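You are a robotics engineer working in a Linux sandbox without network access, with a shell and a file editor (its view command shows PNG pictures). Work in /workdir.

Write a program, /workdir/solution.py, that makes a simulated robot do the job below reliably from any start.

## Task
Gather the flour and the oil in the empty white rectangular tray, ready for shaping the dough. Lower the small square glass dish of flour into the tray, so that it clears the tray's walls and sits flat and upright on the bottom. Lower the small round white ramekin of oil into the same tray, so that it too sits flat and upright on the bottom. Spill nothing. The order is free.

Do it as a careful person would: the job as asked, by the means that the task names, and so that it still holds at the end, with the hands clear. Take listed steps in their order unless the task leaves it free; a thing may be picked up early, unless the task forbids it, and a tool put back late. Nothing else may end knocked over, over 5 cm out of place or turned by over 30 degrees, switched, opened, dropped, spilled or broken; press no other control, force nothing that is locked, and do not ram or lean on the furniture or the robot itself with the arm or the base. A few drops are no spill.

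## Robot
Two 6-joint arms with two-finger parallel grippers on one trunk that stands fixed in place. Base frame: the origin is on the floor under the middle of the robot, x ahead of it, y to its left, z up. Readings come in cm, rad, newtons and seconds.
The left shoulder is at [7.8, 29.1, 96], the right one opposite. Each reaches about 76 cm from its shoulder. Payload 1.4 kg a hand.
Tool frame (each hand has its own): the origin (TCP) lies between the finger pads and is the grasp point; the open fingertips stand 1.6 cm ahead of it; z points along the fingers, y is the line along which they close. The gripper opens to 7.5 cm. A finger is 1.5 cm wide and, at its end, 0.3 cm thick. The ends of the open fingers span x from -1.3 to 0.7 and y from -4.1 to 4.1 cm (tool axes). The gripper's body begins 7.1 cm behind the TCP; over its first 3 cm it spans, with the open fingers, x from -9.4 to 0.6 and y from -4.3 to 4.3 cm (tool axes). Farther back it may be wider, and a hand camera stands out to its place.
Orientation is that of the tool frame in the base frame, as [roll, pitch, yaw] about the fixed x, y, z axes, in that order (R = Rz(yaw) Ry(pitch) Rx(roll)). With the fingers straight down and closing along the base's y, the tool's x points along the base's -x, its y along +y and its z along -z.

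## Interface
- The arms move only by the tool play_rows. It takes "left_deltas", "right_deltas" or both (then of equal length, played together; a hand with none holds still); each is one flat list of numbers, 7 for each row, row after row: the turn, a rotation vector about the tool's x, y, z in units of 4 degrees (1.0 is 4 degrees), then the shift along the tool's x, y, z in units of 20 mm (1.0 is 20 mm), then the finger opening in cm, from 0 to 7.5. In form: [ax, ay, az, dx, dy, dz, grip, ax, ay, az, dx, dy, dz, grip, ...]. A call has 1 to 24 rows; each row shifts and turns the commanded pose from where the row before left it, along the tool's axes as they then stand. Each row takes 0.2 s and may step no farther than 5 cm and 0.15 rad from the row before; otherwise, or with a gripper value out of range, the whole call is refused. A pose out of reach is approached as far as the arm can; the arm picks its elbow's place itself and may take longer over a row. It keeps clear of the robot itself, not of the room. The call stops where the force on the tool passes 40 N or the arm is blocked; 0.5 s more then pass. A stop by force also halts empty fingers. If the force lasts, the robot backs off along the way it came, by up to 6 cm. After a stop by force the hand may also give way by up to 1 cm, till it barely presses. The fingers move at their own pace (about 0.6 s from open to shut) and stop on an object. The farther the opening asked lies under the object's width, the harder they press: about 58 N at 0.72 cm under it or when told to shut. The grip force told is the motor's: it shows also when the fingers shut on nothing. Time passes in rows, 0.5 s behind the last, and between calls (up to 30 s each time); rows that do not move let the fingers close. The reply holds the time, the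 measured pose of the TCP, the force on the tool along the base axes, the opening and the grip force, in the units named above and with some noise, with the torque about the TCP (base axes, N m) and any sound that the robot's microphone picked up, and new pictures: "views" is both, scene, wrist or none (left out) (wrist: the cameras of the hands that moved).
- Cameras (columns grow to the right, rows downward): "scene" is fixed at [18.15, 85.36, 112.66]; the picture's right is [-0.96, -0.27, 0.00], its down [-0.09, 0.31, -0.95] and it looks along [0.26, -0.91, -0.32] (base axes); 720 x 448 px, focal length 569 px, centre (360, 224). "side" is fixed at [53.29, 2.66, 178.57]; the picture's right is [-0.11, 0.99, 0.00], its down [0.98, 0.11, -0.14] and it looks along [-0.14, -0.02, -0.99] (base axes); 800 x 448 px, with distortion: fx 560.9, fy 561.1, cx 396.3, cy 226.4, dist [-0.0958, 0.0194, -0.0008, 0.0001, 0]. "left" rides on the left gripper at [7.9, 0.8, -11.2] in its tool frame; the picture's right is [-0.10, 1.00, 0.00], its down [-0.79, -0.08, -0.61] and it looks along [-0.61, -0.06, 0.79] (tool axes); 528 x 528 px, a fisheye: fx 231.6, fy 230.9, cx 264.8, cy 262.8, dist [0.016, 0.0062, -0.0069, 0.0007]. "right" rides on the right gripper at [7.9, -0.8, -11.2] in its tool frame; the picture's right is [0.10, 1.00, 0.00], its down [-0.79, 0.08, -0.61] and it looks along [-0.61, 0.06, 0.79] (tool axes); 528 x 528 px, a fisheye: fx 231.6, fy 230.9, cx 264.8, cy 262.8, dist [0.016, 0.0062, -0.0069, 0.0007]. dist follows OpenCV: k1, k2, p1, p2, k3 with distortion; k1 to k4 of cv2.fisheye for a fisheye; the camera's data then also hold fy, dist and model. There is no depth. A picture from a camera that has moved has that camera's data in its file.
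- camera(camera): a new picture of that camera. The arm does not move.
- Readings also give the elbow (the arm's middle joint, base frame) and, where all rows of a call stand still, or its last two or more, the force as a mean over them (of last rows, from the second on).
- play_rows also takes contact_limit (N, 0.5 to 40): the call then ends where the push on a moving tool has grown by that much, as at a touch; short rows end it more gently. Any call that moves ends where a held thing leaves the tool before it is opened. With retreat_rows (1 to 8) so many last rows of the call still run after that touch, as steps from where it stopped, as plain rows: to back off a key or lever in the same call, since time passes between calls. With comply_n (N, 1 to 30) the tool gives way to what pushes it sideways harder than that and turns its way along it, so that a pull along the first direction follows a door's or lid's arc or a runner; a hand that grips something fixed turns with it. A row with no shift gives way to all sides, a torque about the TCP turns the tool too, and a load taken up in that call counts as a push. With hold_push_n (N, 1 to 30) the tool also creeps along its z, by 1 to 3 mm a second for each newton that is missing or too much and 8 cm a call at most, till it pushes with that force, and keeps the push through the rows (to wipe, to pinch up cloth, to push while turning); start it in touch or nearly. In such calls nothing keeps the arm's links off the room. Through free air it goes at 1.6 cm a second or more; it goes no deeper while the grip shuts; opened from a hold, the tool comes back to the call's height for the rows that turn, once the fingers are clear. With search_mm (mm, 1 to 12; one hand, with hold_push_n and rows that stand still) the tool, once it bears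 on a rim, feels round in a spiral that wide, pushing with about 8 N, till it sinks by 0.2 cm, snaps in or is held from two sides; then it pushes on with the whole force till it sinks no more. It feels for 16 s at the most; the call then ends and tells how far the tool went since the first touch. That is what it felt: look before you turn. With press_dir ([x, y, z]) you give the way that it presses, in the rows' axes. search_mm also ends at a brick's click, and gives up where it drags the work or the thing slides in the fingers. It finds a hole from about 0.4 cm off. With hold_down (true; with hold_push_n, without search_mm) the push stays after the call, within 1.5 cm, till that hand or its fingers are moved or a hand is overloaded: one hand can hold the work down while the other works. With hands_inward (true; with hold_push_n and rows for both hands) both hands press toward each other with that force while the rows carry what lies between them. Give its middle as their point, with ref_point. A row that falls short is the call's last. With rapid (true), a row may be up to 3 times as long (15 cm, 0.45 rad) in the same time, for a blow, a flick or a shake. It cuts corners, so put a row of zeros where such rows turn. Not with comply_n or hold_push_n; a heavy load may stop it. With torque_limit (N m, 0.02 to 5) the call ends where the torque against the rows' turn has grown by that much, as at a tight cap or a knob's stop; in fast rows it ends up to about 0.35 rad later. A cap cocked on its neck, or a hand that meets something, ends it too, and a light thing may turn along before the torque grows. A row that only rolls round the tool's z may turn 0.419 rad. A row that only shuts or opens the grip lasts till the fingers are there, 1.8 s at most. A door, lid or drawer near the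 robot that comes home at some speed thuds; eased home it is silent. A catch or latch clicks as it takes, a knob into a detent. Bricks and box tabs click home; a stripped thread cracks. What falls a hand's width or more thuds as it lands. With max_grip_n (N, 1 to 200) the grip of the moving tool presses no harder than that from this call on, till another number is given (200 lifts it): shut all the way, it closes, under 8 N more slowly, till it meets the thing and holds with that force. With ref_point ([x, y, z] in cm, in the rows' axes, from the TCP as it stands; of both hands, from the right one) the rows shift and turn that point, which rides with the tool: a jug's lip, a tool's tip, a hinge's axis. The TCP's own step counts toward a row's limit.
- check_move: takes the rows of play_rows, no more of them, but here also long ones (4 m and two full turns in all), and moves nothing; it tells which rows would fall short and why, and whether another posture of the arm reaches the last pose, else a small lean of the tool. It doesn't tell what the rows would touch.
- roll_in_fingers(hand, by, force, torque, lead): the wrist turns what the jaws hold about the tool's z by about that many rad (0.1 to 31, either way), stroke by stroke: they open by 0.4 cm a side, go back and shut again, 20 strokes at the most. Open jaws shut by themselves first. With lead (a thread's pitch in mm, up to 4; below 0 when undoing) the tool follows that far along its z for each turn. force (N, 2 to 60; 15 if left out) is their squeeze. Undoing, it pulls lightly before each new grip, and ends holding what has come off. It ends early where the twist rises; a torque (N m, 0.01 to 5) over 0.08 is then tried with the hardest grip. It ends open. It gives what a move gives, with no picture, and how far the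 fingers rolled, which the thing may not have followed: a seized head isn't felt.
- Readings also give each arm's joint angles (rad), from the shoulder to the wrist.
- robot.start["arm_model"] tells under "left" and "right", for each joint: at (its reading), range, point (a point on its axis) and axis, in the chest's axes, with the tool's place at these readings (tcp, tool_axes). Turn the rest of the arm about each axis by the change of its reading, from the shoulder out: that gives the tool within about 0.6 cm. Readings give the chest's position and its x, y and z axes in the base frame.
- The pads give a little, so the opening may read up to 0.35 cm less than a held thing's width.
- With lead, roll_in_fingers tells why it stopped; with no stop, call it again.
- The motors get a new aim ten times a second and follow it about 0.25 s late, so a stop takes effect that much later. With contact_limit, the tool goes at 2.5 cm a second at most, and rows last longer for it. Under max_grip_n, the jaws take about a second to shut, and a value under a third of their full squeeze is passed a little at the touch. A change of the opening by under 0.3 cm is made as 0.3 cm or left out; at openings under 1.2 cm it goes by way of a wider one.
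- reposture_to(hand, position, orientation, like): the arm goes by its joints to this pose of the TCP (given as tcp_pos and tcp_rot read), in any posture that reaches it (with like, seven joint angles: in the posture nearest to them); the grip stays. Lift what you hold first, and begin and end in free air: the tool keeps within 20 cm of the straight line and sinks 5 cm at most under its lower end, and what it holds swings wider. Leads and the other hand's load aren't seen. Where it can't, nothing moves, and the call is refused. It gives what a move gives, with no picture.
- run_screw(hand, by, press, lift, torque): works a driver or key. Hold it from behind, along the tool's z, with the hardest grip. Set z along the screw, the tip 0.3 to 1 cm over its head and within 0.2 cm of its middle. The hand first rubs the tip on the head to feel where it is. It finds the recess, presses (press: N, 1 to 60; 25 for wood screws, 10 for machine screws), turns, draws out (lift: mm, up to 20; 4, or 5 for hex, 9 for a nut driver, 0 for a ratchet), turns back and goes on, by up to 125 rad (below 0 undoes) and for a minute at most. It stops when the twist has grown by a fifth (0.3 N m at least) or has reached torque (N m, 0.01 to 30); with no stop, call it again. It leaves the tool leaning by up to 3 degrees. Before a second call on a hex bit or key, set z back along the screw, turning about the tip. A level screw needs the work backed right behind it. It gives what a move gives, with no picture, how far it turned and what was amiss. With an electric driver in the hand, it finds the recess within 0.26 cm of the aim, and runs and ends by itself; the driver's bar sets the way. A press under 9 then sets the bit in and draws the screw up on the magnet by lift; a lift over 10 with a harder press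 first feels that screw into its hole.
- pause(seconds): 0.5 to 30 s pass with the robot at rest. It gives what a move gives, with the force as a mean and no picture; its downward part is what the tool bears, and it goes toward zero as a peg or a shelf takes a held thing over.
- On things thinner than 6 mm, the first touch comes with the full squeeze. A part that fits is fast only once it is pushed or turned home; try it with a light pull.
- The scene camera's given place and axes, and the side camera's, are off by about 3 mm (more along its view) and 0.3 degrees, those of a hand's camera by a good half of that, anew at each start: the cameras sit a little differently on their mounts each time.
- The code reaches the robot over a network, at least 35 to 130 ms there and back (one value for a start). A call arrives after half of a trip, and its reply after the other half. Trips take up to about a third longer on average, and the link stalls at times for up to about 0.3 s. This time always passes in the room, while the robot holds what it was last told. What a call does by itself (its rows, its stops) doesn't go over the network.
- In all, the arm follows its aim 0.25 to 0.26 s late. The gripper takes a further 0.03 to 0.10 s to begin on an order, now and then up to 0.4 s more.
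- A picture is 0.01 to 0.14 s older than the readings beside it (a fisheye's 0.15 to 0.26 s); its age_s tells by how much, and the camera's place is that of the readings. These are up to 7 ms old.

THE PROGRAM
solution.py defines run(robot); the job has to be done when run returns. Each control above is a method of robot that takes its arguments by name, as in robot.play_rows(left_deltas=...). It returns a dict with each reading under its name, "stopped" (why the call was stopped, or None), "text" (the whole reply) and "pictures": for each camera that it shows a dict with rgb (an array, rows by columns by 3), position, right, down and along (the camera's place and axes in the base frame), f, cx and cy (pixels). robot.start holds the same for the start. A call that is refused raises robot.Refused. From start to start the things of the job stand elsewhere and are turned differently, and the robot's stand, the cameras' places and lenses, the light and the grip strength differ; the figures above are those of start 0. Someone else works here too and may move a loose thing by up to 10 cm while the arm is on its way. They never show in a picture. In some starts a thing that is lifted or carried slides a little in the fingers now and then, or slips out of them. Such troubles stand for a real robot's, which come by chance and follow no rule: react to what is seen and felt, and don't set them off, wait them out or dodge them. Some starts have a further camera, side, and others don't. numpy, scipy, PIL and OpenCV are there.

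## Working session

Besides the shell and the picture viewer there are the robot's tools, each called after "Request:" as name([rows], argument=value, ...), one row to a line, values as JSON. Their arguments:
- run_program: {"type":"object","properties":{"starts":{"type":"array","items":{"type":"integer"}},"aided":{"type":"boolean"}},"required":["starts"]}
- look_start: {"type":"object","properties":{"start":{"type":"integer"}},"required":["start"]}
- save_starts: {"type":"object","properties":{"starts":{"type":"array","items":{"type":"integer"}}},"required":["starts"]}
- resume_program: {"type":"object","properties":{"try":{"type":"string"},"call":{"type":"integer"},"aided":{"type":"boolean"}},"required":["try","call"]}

Start 0 reads:
clock: 0.0
left_tcp_pos: [29.74, 14.89, 102.33]
left_tcp_rot: [-3.133, -0.002, 3.138]
left_ft_force: [0.2, -0.1, 0.5]
left_wrist_torque: [-0.01, 0.01, -0.03]
left_grip_width: 7.5
left_grip_force: 0.1
left_joint angles: [0.489, 0.192, 0.0, 1.442, 1.504, 1.564, 0.487]
left_elbow: [12.21, 26.7, 121.9]
right_tcp_pos: [32.29, -8.68, 96.86]
right_tcp_rot: [-3.138, 0.009, -3.138]
right_ft_force: [-1.7, 0.4, -0.4]
right_wrist_torque: [0.02, 0.0, 0.01]
right_grip_width: 7.5
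right_grip_force: 0.1
right_joint angles: [0.611, 0.391, 0.0, 1.4, 1.346, 1.578, 0.607]
right_elbow: [15.9, -23.11, 120.41]
chest position: [-0.0, -0.01, 96.0]
chest axes: [[1.0, -0.0002, 0.0], [0.0002, 1.0, 0.0], [0.0, 0.0, 1.0]]
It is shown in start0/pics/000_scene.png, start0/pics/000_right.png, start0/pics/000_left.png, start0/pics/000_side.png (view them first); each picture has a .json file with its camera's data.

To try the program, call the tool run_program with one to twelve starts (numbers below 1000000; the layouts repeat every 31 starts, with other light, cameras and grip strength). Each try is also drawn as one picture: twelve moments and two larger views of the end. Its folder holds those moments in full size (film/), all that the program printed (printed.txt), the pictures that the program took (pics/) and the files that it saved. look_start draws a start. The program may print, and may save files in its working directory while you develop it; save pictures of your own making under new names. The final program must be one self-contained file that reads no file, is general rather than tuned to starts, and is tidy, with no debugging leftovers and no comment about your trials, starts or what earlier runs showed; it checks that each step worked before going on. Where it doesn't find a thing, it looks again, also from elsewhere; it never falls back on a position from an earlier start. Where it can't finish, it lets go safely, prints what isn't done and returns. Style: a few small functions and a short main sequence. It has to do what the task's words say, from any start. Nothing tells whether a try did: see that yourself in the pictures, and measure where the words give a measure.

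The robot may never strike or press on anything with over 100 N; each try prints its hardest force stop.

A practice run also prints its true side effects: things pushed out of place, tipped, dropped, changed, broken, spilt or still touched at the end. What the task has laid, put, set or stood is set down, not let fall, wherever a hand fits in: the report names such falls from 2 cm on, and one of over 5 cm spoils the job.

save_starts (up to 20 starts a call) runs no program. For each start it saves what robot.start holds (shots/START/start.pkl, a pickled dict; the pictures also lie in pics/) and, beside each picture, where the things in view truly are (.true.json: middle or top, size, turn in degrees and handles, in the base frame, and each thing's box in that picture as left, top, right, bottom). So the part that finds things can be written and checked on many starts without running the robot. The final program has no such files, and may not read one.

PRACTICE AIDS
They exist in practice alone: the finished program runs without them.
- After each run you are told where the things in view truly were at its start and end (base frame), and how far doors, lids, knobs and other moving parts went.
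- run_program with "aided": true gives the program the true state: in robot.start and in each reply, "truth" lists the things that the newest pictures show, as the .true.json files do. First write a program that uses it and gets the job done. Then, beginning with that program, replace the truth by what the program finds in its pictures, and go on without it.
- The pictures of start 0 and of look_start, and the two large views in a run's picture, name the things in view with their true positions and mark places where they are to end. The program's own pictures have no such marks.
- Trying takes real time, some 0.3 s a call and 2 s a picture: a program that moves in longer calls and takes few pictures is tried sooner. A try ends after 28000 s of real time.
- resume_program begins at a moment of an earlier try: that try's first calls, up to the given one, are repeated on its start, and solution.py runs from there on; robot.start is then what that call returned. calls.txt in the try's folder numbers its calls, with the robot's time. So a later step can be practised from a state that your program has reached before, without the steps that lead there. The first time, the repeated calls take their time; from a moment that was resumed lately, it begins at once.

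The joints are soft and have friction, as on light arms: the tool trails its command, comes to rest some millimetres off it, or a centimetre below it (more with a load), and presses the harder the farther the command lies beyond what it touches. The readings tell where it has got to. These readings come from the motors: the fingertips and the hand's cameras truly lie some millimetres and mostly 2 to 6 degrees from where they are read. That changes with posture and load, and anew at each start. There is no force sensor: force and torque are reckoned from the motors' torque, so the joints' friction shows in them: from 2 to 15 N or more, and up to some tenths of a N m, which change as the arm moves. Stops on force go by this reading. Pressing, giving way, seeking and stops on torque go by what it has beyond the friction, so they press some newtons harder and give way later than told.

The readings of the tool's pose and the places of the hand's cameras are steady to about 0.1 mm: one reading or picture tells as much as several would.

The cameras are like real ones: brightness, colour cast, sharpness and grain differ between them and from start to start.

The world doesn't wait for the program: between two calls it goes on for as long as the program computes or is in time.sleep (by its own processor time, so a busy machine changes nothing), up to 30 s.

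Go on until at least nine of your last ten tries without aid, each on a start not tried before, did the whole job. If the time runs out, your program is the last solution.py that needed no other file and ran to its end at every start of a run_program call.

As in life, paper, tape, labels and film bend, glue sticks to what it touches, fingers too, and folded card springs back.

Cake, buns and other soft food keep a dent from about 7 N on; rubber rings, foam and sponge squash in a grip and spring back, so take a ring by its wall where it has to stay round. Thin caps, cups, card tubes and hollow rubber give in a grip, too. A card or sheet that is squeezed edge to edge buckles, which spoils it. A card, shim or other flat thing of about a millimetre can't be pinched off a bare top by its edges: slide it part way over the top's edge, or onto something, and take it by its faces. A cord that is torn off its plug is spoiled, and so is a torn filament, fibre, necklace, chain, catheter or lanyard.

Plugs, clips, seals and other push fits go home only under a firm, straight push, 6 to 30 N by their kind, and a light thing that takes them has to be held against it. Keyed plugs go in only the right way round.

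```bash
cd /workdir; ls -laR . | head -50; cat start0/pics/*.json; nproc; free -g; python3 -c "import numpy, scipy, cv2, PIL; print(numpy.__version__, scipy.__version__, cv2.__version__, PIL.__version__)"; pip list 2>/dev/null
```

```text
.:
total 16
drwxr-xr-x  4 agent agent 4096 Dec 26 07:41 .
drwxr-xr-x 22 root  root  4096 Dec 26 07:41 ..
drwxr-xr-x  2 agent agent 4096 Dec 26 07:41 pics
drwxr-xr-x  3 agent agent 4096 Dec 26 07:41 start0

./pics:
total 8
drwxr-xr-x 2 agent agent 4096 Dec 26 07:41 .
drwxr-xr-x 4 agent agent 4096 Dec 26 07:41 ..

./start0:
total 12
drwxr-xr-x 3 agent agent 4096 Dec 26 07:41 .
drwxr-xr-x 4 agent agent 4096 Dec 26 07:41 ..
drwxr-xr-x 2 agent agent 4096 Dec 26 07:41 pics

./start0/pics:
total 1568
drwxr-xr-x 2 agent agent   4096 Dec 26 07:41 .
drwxr-xr-x 3 agent agent   4096 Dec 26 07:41 ..
-rw-r--r-- 1 agent agent    271 Jan  1  1970 000_left.json
-rw-r--r-- 1 agent agent 341178 Jan  1  1970 000_left.png
-rw-r--r-- 1 agent agent    267 Jan  1  1970 000_right.json
-rw-r--r-- 1 agent agent 393792 Jan  1  1970 000_right.png
-rw-r--r-- 1 agent agent    196 Jan  1  1970 000_scene.json
-rw-r--r-- 1 agent agent 390379 Jan  1  1970 000_scene.png
-rw-r--r-- 1 agent agent    273 Jan  1  1970 000_side.json
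-rw-r--r-- 1 agent agent 444293 Jan  1  1970 000_side.png
{"position": [21.9, 15.74, 113.62], "right": [0.1019, 0.9948, -0.0068], "down": [0.7873, -0.0765, 0.6118], "along": [0.6081, -0.0677, -0.791], "f": 231.6, "cx": 264.8, "cy": 262.8, "fy": 230.9, "dist": [0.016, 0.0062, -0.0069, 0.0007], "model": "fisheye", "age_s": 0.168}{"position": [24.27, -9.49, 108.1], "right": [-0.1, 0.995, -0.0022], "down": [0.7812, 0.0798, 0.6191], "along": [0.6161, 0.0602, -0.7853], "f": 231.6, "cx": 264.8, "cy": 262.8, "fy": 230.9, "dist": [0.016, 0.0062, -0.0069, 0.0007], "model": "fisheye", "age_s": 0.216}{"position": [18.15, 85.36, 112.66], "right": [-0.9627, -0.2704, 0.0], "down": [-0.0868, 0.309, -0.9471], "along": [0.2561, -0.9118, -0.3209], "f": 568.8, "cx": 360.0, "cy": 224.0, "age_s": 0.076}{"position": [53.29, 2.66, 178.57], "right": [-0.1143, 0.9934, 0.0], "down": [0.984, 0.1132, -0.1374], "along": [-0.1365, -0.0157, -0.9905], "f": 560.9, "cx": 396.3, "cy": 226.4, "fy": 561.1, "dist": [-0.0958, 0.0194, -0.0008, 0.0001, 0], "model": "radial", "age_s": 0.095}2
               total        used        free      shared  buff/cache   available
Mem:               3           0           3           0           0           3
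Swap:              0           0           0
2.3.5 1.16.1 4.12.0 12.3.0
```

View /workdir/start0/pics/000_scene.png

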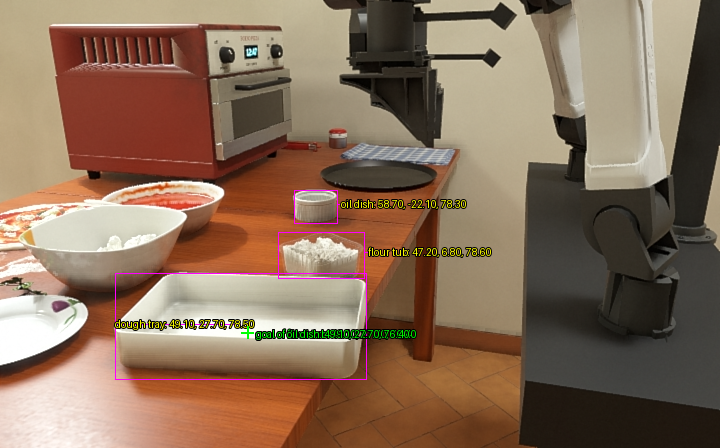

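View /workdir/start0/pics/000_side.png

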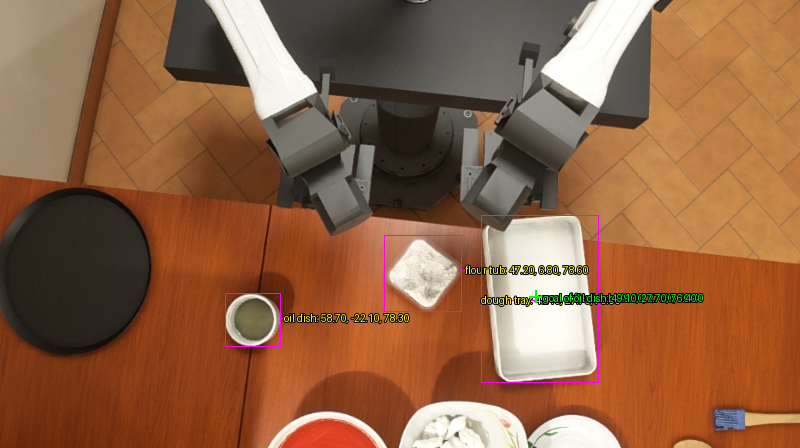

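View /workdir/start0/pics/000_left.png

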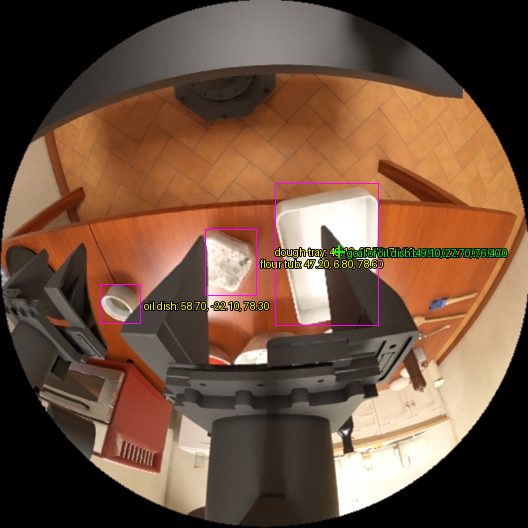

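View /workdir/start0/pics/000_right.png

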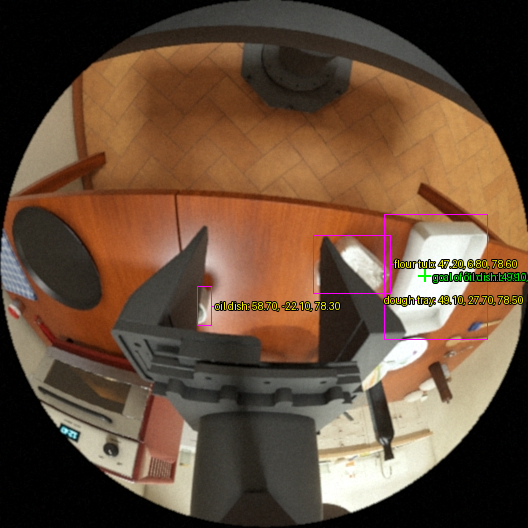

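Request:
save_starts(starts=[0,1,2,3,4,5,6,7,8,9,10,11,12,13,14,15,16,17,18,19])

```text
shots/0: start.pkl, pics/000_scene.true.json, pics/000_right.true.json, pics/000_left.true.json, pics/000_side.true.json
shots/1: start.pkl, pics/000_scene.true.json, pics/000_right.true.json, pics/000_left.true.json, pics/000_side.true.json
shots/2: start.pkl, pics/000_scene.true.json, pics/000_right.true.json, pics/000_left.true.json, pics/000_side.true.json
shots/3: start.pkl, pics/000_scene.true.json, pics/000_right.true.json, pics/000_left.true.json, pics/000_side.true.json
shots/4: start.pkl, pics/000_scene.true.json, pics/000_right.true.json, pics/000_left.true.json, pics/000_side.true.json
shots/5: start.pkl, pics/000_scene.true.json, pics/000_right.true.json, pics/000_left.true.json, pics/000_side.true.json
shots/6: start.pkl, pics/000_scene.true.json, pics/000_right.true.json, pics/000_left.true.json, pics/000_side.true.json
shots/7: start.pkl, pics/000_scene.true.json, pics/000_right.true.json, pics/000_left.true.json, pics/000_side.true.json
shots/8: start.pkl, pics/000_scene.true.json, pics/000_right.true.json, pics/000_left.true.json, pics/000_side.true.json
shots/9: start.pkl, pics/000_scene.true.json, pics/000_right.true.json, pics/000_left.true.json, pics/000_side.true.json
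shots/10: start.pkl, pics/000_scene.true.json, pics/000_right.true.json, pics/000_left.true.json, pics/000_side.true.json
shots/11: start.pkl, pics/000_scene.true.json, pics/000_right.true.json, pics/000_left.true.json, pics/000_side.true.json
shots/12: start.pkl, pics/000_scene.true.json, pics/000_right.true.json, pics/000_left.true.json, pics/000_side.true.json
shots/13: start.pkl, pics/000_scene.true.json, pics/000_right.true.json, pics/000_left.true.json, pics/000_side.true.json
shots/14: start.pkl, pics/000_scene.true.json, pics/000_right.true.json, pics/000_left.true.json, pics/000_side.true.json
shots/15: start.pkl, pics/000_scene.true.json, pics/000_right.true.json, pics/000_left.true.json, pics/000_side.true.json
shots/16: start.pkl, pics/000_scene.true.json, pics/000_right.true.json, pics/000_left.true.json, pics/000_side.true.json
shots/17: start.pkl, pics/000_scene.true.json, pics/000_right.true.json, pics/000_left.true.json, pics/000_side.true.json
shots/18: start.pkl, pics/000_scene.true.json, pics/000_right.true.json, pics/000_left.true.json, pics/000_side.true.json
shots/19: start.pkl, pics/000_scene.true.json, pics/000_right.true.json, pics/000_left.true.json, pics/000_side.true.json
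```

```bash
cd /workdir; ls -la shots/0 shots/0/pics shots/1/pics shots/2/pics; cat shots/0/pics/*.true.json; python3 -c "
import pickle
d=pickle.load(open('shots/0/start.pkl','rb'))
for k,v in d.items():
    if k=='pictures':
        for c,p in v.items(): print(c,{a:(b if a!='rgb' else b.shape) for a,b in p.items()})
    else: print(k,repr(v))
"
```

```text
shots/0:
total 3648
drwxr-xr-x  3 agent agent    4096 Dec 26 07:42 .
drwxr-xr-x 22 agent agent    4096 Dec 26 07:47 ..
drwxr-xr-x  2 agent agent    4096 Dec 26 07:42 pics
-rw-r--r--  1 agent agent 3720924 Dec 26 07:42 start.pkl

shots/0/pics:
total 1652
drwxr-xr-x 2 agent agent   4096 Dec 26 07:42 .
drwxr-xr-x 3 agent agent   4096 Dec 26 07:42 ..
-rw-r--r-- 1 agent agent    271 Jan  1  1970 000_left.json
-rw-r--r-- 1 agent agent 355400 Jan  1  1970 000_left.png
-rw-r--r-- 1 agent agent    596 Jan  1  1970 000_left.true.json
-rw-r--r-- 1 agent agent    267 Jan  1  1970 000_right.json
-rw-r--r-- 1 agent agent 414749 Jan  1  1970 000_right.png
-rw-r--r-- 1 agent agent    596 Jan  1  1970 000_right.true.json
-rw-r--r-- 1 agent agent    196 Jan  1  1970 000_scene.json
-rw-r--r-- 1 agent agent 407521 Jan  1  1970 000_scene.png
-rw-r--r-- 1 agent agent    596 Jan  1  1970 000_scene.true.json
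-rw-r--r-- 1 agent agent    273 Jan  1  1970 000_side.json
-rw-r--r-- 1 agent agent 464960 Jan  1  1970 000_side.png
-rw-r--r-- 1 agent agent    596 Jan  1  1970 000_side.true.json

shots/1/pics:
total 1840
drwxr-xr-x 2 agent agent   4096 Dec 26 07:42 .
drwxr-xr-x 3 agent agent   4096 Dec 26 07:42 ..
-rw-r--r-- 1 agent agent    268 Jan  1  1970 000_left.json
-rw-r--r-- 1 agent agent 388143 Jan  1  1970 000_left.png
-rw-r--r-- 1 agent agent   1125 Jan  1  1970 000_left.true.json
-rw-r--r-- 1 agent agent    266 Jan  1  1970 000_right.json
-rw-r--r-- 1 agent agent 351567 Jan  1  1970 000_right.png
-rw-r--r-- 1 agent agent   1153 Jan  1  1970 000_right.true.json
-rw-r--r-- 1 agent agent    195 Jan  1  1970 000_scene.json
-rw-r--r-- 1 agent agent 553044 Jan  1  1970 000_scene.png
-rw-r--r-- 1 agent agent   1183 Jan  1  1970 000_scene.true.json
-rw-r--r-- 1 agent agent    273 Jan  1  1970 000_side.json
-rw-r--r-- 1 agent agent 540847 Jan  1  1970 000_side.png
-rw-r--r-- 1 agent agent   1270 Jan  1  1970 000_side.true.json

shots/2/pics:
total 1764
drwxr-xr-x 2 agent agent   4096 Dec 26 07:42 .
drwxr-xr-x 3 agent agent   4096 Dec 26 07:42 ..
-rw-r--r-- 1 agent agent    272 Jan  1  1970 000_left.json
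-rw-r--r-- 1 agent agent 340783 Jan  1  1970 000_left.png
-rw-r--r-- 1 agent agent   2341 Jan  1  1970 000_left.true.json
-rw-r--r-- 1 agent agent    271 Jan  1  1970 000_right.json
-rw-r--r-- 1 agent agent 367487 Jan  1  1970 000_right.png
-rw-r--r-- 1 agent agent   2342 Jan  1  1970 000_right.true.json
-rw-r--r-- 1 agent agent    196 Jan  1  1970 000_scene.json
-rw-r--r-- 1 agent agent 516848 Jan  1  1970 000_scene.png
-rw-r--r-- 1 agent agent   2429 Jan  1  1970 000_scene.true.json
-rw-r--r-- 1 agent agent    273 Jan  1  1970 000_side.json
-rw-r--r-- 1 agent agent 531161 Jan  1  1970 000_side.png
-rw-r--r-- 1 agent agent   2602 Jan  1  1970 000_side.true.json
{"time_s": 0.0, "things": [{"name": "flour tub", "centre": [47.2, 6.8, 78.6], "size": [10.7, 10.9, 5.2], "yaw": -31.0, "tilt": 0, "foot_top_z": [76.0, 81.2], "box": [205, 229, 256, 295]}, {"name": "dough tray", "top": [49.1, 27.7, 76.4], "size": [16.4, 27.4], "yaw": 101.0}, {"name": "oil dish", "centre": [58.7, -22.1, 78.3], "size": [9.0, 8.8, 4.6], "yaw": 6.0, "tilt": 0, "foot_top_z": [76.0, 80.6], "box": [100, 284, 140, 323]}, {"name": "dough tray", "centre": [49.1, 27.7, 78.5], "size": [17.0, 28.0, 5.0], "yaw": 101.0, "tilt": 0, "foot_top_z": [76.0, 81.0], "box": [275, 183, 378, 325]}]}{"time_s": 0.0, "things": [{"name": "flour tub", "centre": [47.2, 6.8, 78.6], "size": [10.7, 10.9, 5.2], "yaw": -31.0, "tilt": 0, "foot_top_z": [76.0, 81.2], "box": [313, 235, 390, 293]}, {"name": "dough tray", "top": [49.1, 27.7, 76.4], "size": [16.4, 27.4], "yaw": 101.0}, {"name": "oil dish", "centre": [58.7, -22.1, 78.3], "size": [9.0, 8.8, 4.6], "yaw": 6.0, "tilt": 0, "foot_top_z": [76.0, 80.6], "box": [197, 286, 211, 325]}, {"name": "dough tray", "centre": [49.1, 27.7, 78.5], "size": [17.0, 28.0, 5.0], "yaw": 101.0, "tilt":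 0, "foot_top_z": [76.0, 81.0], "box": [384, 214, 487, 339]}]}{"time_s": 0.0, "things": [{"name": "flour tub", "centre": [47.2, 6.8, 78.6], "size": [10.7, 10.9, 5.2], "yaw": -31.0, "tilt": 0, "foot_top_z": [76.0, 81.2], "box": [278, 232, 364, 278]}, {"name": "dough tray", "top": [49.1, 27.7, 76.4], "size": [16.4, 27.4], "yaw": 101.0}, {"name": "oil dish", "centre": [58.7, -22.1, 78.3], "size": [9.0, 8.8, 4.6], "yaw": 6.0, "tilt": 0, "foot_top_z": [76.0, 80.6], "box": [294, 190, 337, 223]}, {"name": "dough tray", "centre": [49.1, 27.7, 78.5], "size": [17.0, 28.0, 5.0], "yaw": 101.0, "tilt": 0, "foot_top_z": [76.0, 81.0], "box": [115, 273, 366, 379]}]}{"time_s": 0.0, "things": [{"name": "flour tub", "centre": [47.2, 6.8, 78.6], "size": [10.7, 10.9, 5.2], "yaw": -31.0, "tilt": 0, "foot_top_z": [76.0, 81.2], "box": [384, 235, 461, 311]}, {"name": "dough tray", "top": [49.1, 27.7, 76.4], "size": [16.4, 27.4], "yaw": 101.0}, {"name": "oil dish", "centre": [58.7, -22.1, 78.3], "size": [9.0, 8.8, 4.6], "yaw": 6.0, "tilt": 0, "foot_top_z": [76.0, 80.6], "box": [225, 293, 280, 346]}, {"name": "dough tray", "centre": [49.1, 27.7, 78.5], "size": [17.0, 28.0, 5.0], "yaw": 101.0, "tilt": 0, "foot_top_z": [76.0, 81.0], "box": [481, 215, 598, 382]}]}stopped None
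text 'clock: 0.0\nleft_tcp_pos: [29.74, 14.89, 102.33]\nleft_tcp_rot: [-3.133, -0.002, 3.138]\nleft_ft_force: [0.2, -0.1, 0.5]\nleft_wrist_torque: [-0.01, 0.01, -0.03]\nleft_grip_width: 7.5\nleft_grip_force: 0.1\nleft_joint angles: [0.489, 0.192, 0.0, 1.442, 1.504, 1.564, 0.487]\nleft_elbow: [12.21, 26.7, 121.9]\nright_tcp_pos: [32.29, -8.68, 96.86]\nright_tcp_rot: [-3.138, 0.009, -3.138]\nright_ft_force: [-1.7, 0.4, -0.4]\nright_wrist_torque: [0.02, 0.0, 0.01]\nright_grip_width: 7.5\nright_grip_force: 0.1\nright_joint angles: [0.611, 0.391, 0.0, 1.4, 1.346, 1.578, 0.607]\nright_elbow: [15.9, -23.11, 120.41]\nchest position: [-0.0, -0.01, 96.0]\nchest axes: [[1.0, -0.0002, 0.0], [0.0002, 1.0, 0.0], [0.0, 0.0, 1.0]]'
clock 0.0
left_tcp_pos [29.74, 14.89, 102.33]
left_tcp_rot [-3.133, -0.002, 3.138]
left_ft_force [0.2, -0.1, 0.5]
left_wrist_torque [-0.01, 0.01, -0.03]
left_grip_width 7.5
left_grip_force 0.1
left_joint angles [0.489, 0.192, 0.0, 1.442, 1.504, 1.564, 0.487]
left_elbow [12.21, 26.7, 121.9]
right_tcp_pos [32.29, -8.68, 96.86]
right_tcp_rot [-3.138, 0.009, -3.138]
right_ft_force [-1.7, 0.4, -0.4]
right_wrist_torque [0.02, 0.0, 0.01]
right_grip_width 7.5
right_grip_force 0.1
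right_joint angles [0.611, 0.391, 0.0, 1.4, 1.346, 1.578, 0.607]
right_elbow [15.9, -23.11, 120.41]
chest position [-0.0, -0.01, 96.0]
chest axes [[1.0, -0.0002, 0.0], [0.0002, 1.0, 0.0], [0.0, 0.0, 1.0]]
scene {'position': array([ 18.15,  85.36, 112.66]), 'right': array([-0.9627, -0.2704,  0.    ]), 'down': array([-0.0868,  0.309 , -0.9471]), 'along': array([ 0.2561, -0.9118, -0.3209]), 'f': 568.8, 'cx': 360.0, 'cy': 224.0, 'age_s': 0.076, 'rgb': (448, 720, 3)}
right {'position': array([ 24.27,  -9.49, 108.1 ]), 'right': array([-0.1   ,  0.995 , -0.0022]), 'down': array([0.7812, 0.0798, 0.6191]), 'along': array([ 0.6161,  0.0602, -0.7853]), 'f': 231.6, 'cx': 264.8, 'cy': 262.8, 'fy': 230.9, 'dist': array([ 0.016 ,  0.0062, -0.0069,  0.0007]), 'model': 'fisheye', 'age_s': 0.216, 'rgb': (528, 528, 3)}
left {'position': array([ 21.9 ,  15.74, 113.62]), 'right': array([ 0.1019,  0.9948, -0.0068]), 'down': array([ 0.7873, -0.0765,  0.6118]), 'along': array([ 0.6081, -0.0677, -0.791 ]), 'f': 231.6, 'cx': 264.8, 'cy': 262.8, 'fy': 230.9, 'dist': array([ 0.016 ,  0.0062, -0.0069,  0.0007]), 'model': 'fisheye', 'age_s': 0.168, 'rgb': (528, 528, 3)}
side {'position': array([ 53.29,   2.66, 178.57]), 'right': array([-0.1143,  0.9934,  0.    ]), 'down': array([ 0.984 ,  0.1132, -0.1374]), 'along': array([-0.1365, -0.0157, -0.9905]), 'f': 560.9, 'cx': 396.3, 'cy': 226.4, 'fy': 561.1, 'dist': array([-0.0958,  0.0194, -0.0008,  0.0001,  0.    ]), 'model': 'radial', 'age_s': 0.095, 'rgb': (448, 800, 3)}
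arm_model {'left': {'at': [0.48904, 0.19268, 0.0, 1.44112, 1.50482, 1.56312, 0.48625], 'range': [[-2.58309, 3.01942], [-1.53589, 2.05949], [0.0, 0.0], [0.03491, 3.05433], [-1.53589, 1.53589], [0.03491, 3.10669], [-2.05949, 2.05949]], 'point': [[6.0, 30.0, -4.09], [7.76, 29.06, 0.0], [7.76, 29.06, 0.0], [12.23, 26.68, 25.91], [34.15, 15.02, 30.35], [37.65, 13.15, 22.96], [34.16, 14.98, 19.42]], 'axis': [[0.0, 0.0, -1.0], [0.4698, 0.8828, 0.0], [0.0, 0.0, 0.0], [0.4698, 0.8828, 0.0], [0.4698, 0.8828, 0.0], [0.8828, -0.4698, 0.0028], [0.0011, 0.0081, 1.0]], 'slides': [False, False, False, False, False, False, False], 'tcp': [29.75, 14.89, 6.33], 'tool_axes': [[-1.0, 0.0029, 0.0011], [0.0029, 1.0, -0.0081], [-0.0011, -0.0081, -1.0]]}, 'right': {'at': [0.61069, 0.39043, 0.0, 1.39975, 1.346, 1.5783, 0.60668], 'range': [[-2.58309, 3.01942], [-1.53589, 2.05949], [0.0, 0.0], [0.03491, 3.05433], [-1.53589, 1.53589], [0.03491, 3.10669], [-2.05949, 2.05949]], 'point': [[6.0, -30.0, -4.09], [7.64, -28.85, 0.0], [7.64, -28.85, 0.0], [15.87, -23.09, 24.41], [36.53, -8.63, 24.94], [39.8, -6.34, 17.56], [36.59, -8.62, 14.01]], 'axis': [[0.0, 0.0, 1.0], [-0.5735, 0.8192, 0.0], [0.0, 0.0, 0.0], [-0.5735, 0.8192, 0.0], [-0.5735, 0.8192, 0.0], [-0.8192, -0.5735, -0.0054], [0.0087, -0.0031, -1.0]], 'slides': [False, False, False, False, False, False, False], 'tcp': [32.31, -8.68, 0.87], 'tool_axes': [[-1.0, -0.0041, -0.0087], [-0.004, 1.0, -0.0031], [0.0087, -0.0031, -1.0]]}}
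```

Request:
save_starts(starts=[20,21,22,23,24,25,26,27,28,29,30,31,32,33,34,35,36,37,38,39])

```text
shots/20: start.pkl, pics/000_scene.true.json, pics/000_right.true.json, pics/000_left.true.json, pics/000_side.true.json
shots/21: start.pkl, pics/000_scene.true.json, pics/000_right.true.json, pics/000_left.true.json, pics/000_side.true.json
shots/22: start.pkl, pics/000_scene.true.json, pics/000_right.true.json, pics/000_left.true.json, pics/000_side.true.json
shots/23: start.pkl, pics/000_scene.true.json, pics/000_right.true.json, pics/000_left.true.json, pics/000_side.true.json
shots/24: start.pkl, pics/000_scene.true.json, pics/000_right.true.json, pics/000_left.true.json, pics/000_side.true.json
shots/25: start.pkl, pics/000_scene.true.json, pics/000_right.true.json, pics/000_left.true.json, pics/000_side.true.json
shots/26: start.pkl, pics/000_scene.true.json, pics/000_right.true.json, pics/000_left.true.json, pics/000_side.true.json
shots/27: start.pkl, pics/000_scene.true.json, pics/000_right.true.json, pics/000_left.true.json, pics/000_side.true.json
shots/28: start.pkl, pics/000_scene.true.json, pics/000_right.true.json, pics/000_left.true.json, pics/000_side.true.json
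shots/29: start.pkl, pics/000_scene.true.json, pics/000_right.true.json, pics/000_left.true.json, pics/000_side.true.json
shots/30: start.pkl, pics/000_scene.true.json, pics/000_right.true.json, pics/000_left.true.json, pics/000_side.true.json
shots/31: start.pkl, pics/000_scene.true.json, pics/000_right.true.json, pics/000_left.true.json, pics/000_side.true.json
shots/32: start.pkl, pics/000_scene.true.json, pics/000_right.true.json, pics/000_left.true.json, pics/000_side.true.json
shots/33: start.pkl, pics/000_scene.true.json, pics/000_right.true.json, pics/000_left.true.json, pics/000_side.true.json
shots/34: start.pkl, pics/000_scene.true.json, pics/000_right.true.json, pics/000_left.true.json, pics/000_side.true.json
shots/35: start.pkl, pics/000_scene.true.json, pics/000_right.true.json, pics/000_left.true.json, pics/000_side.true.json
shots/36: start.pkl, pics/000_scene.true.json, pics/000_right.true.json, pics/000_left.true.json, pics/000_side.true.json
shots/37: start.pkl, pics/000_scene.true.json, pics/000_right.true.json, pics/000_left.true.json, pics/000_side.true.json
shots/38: start.pkl, pics/000_scene.true.json, pics/000_right.true.json, pics/000_left.true.json, pics/000_side.true.json
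shots/39: start.pkl, pics/000_scene.true.json, pics/000_right.true.json, pics/000_left.true.json, pics/000_side.true.json
```

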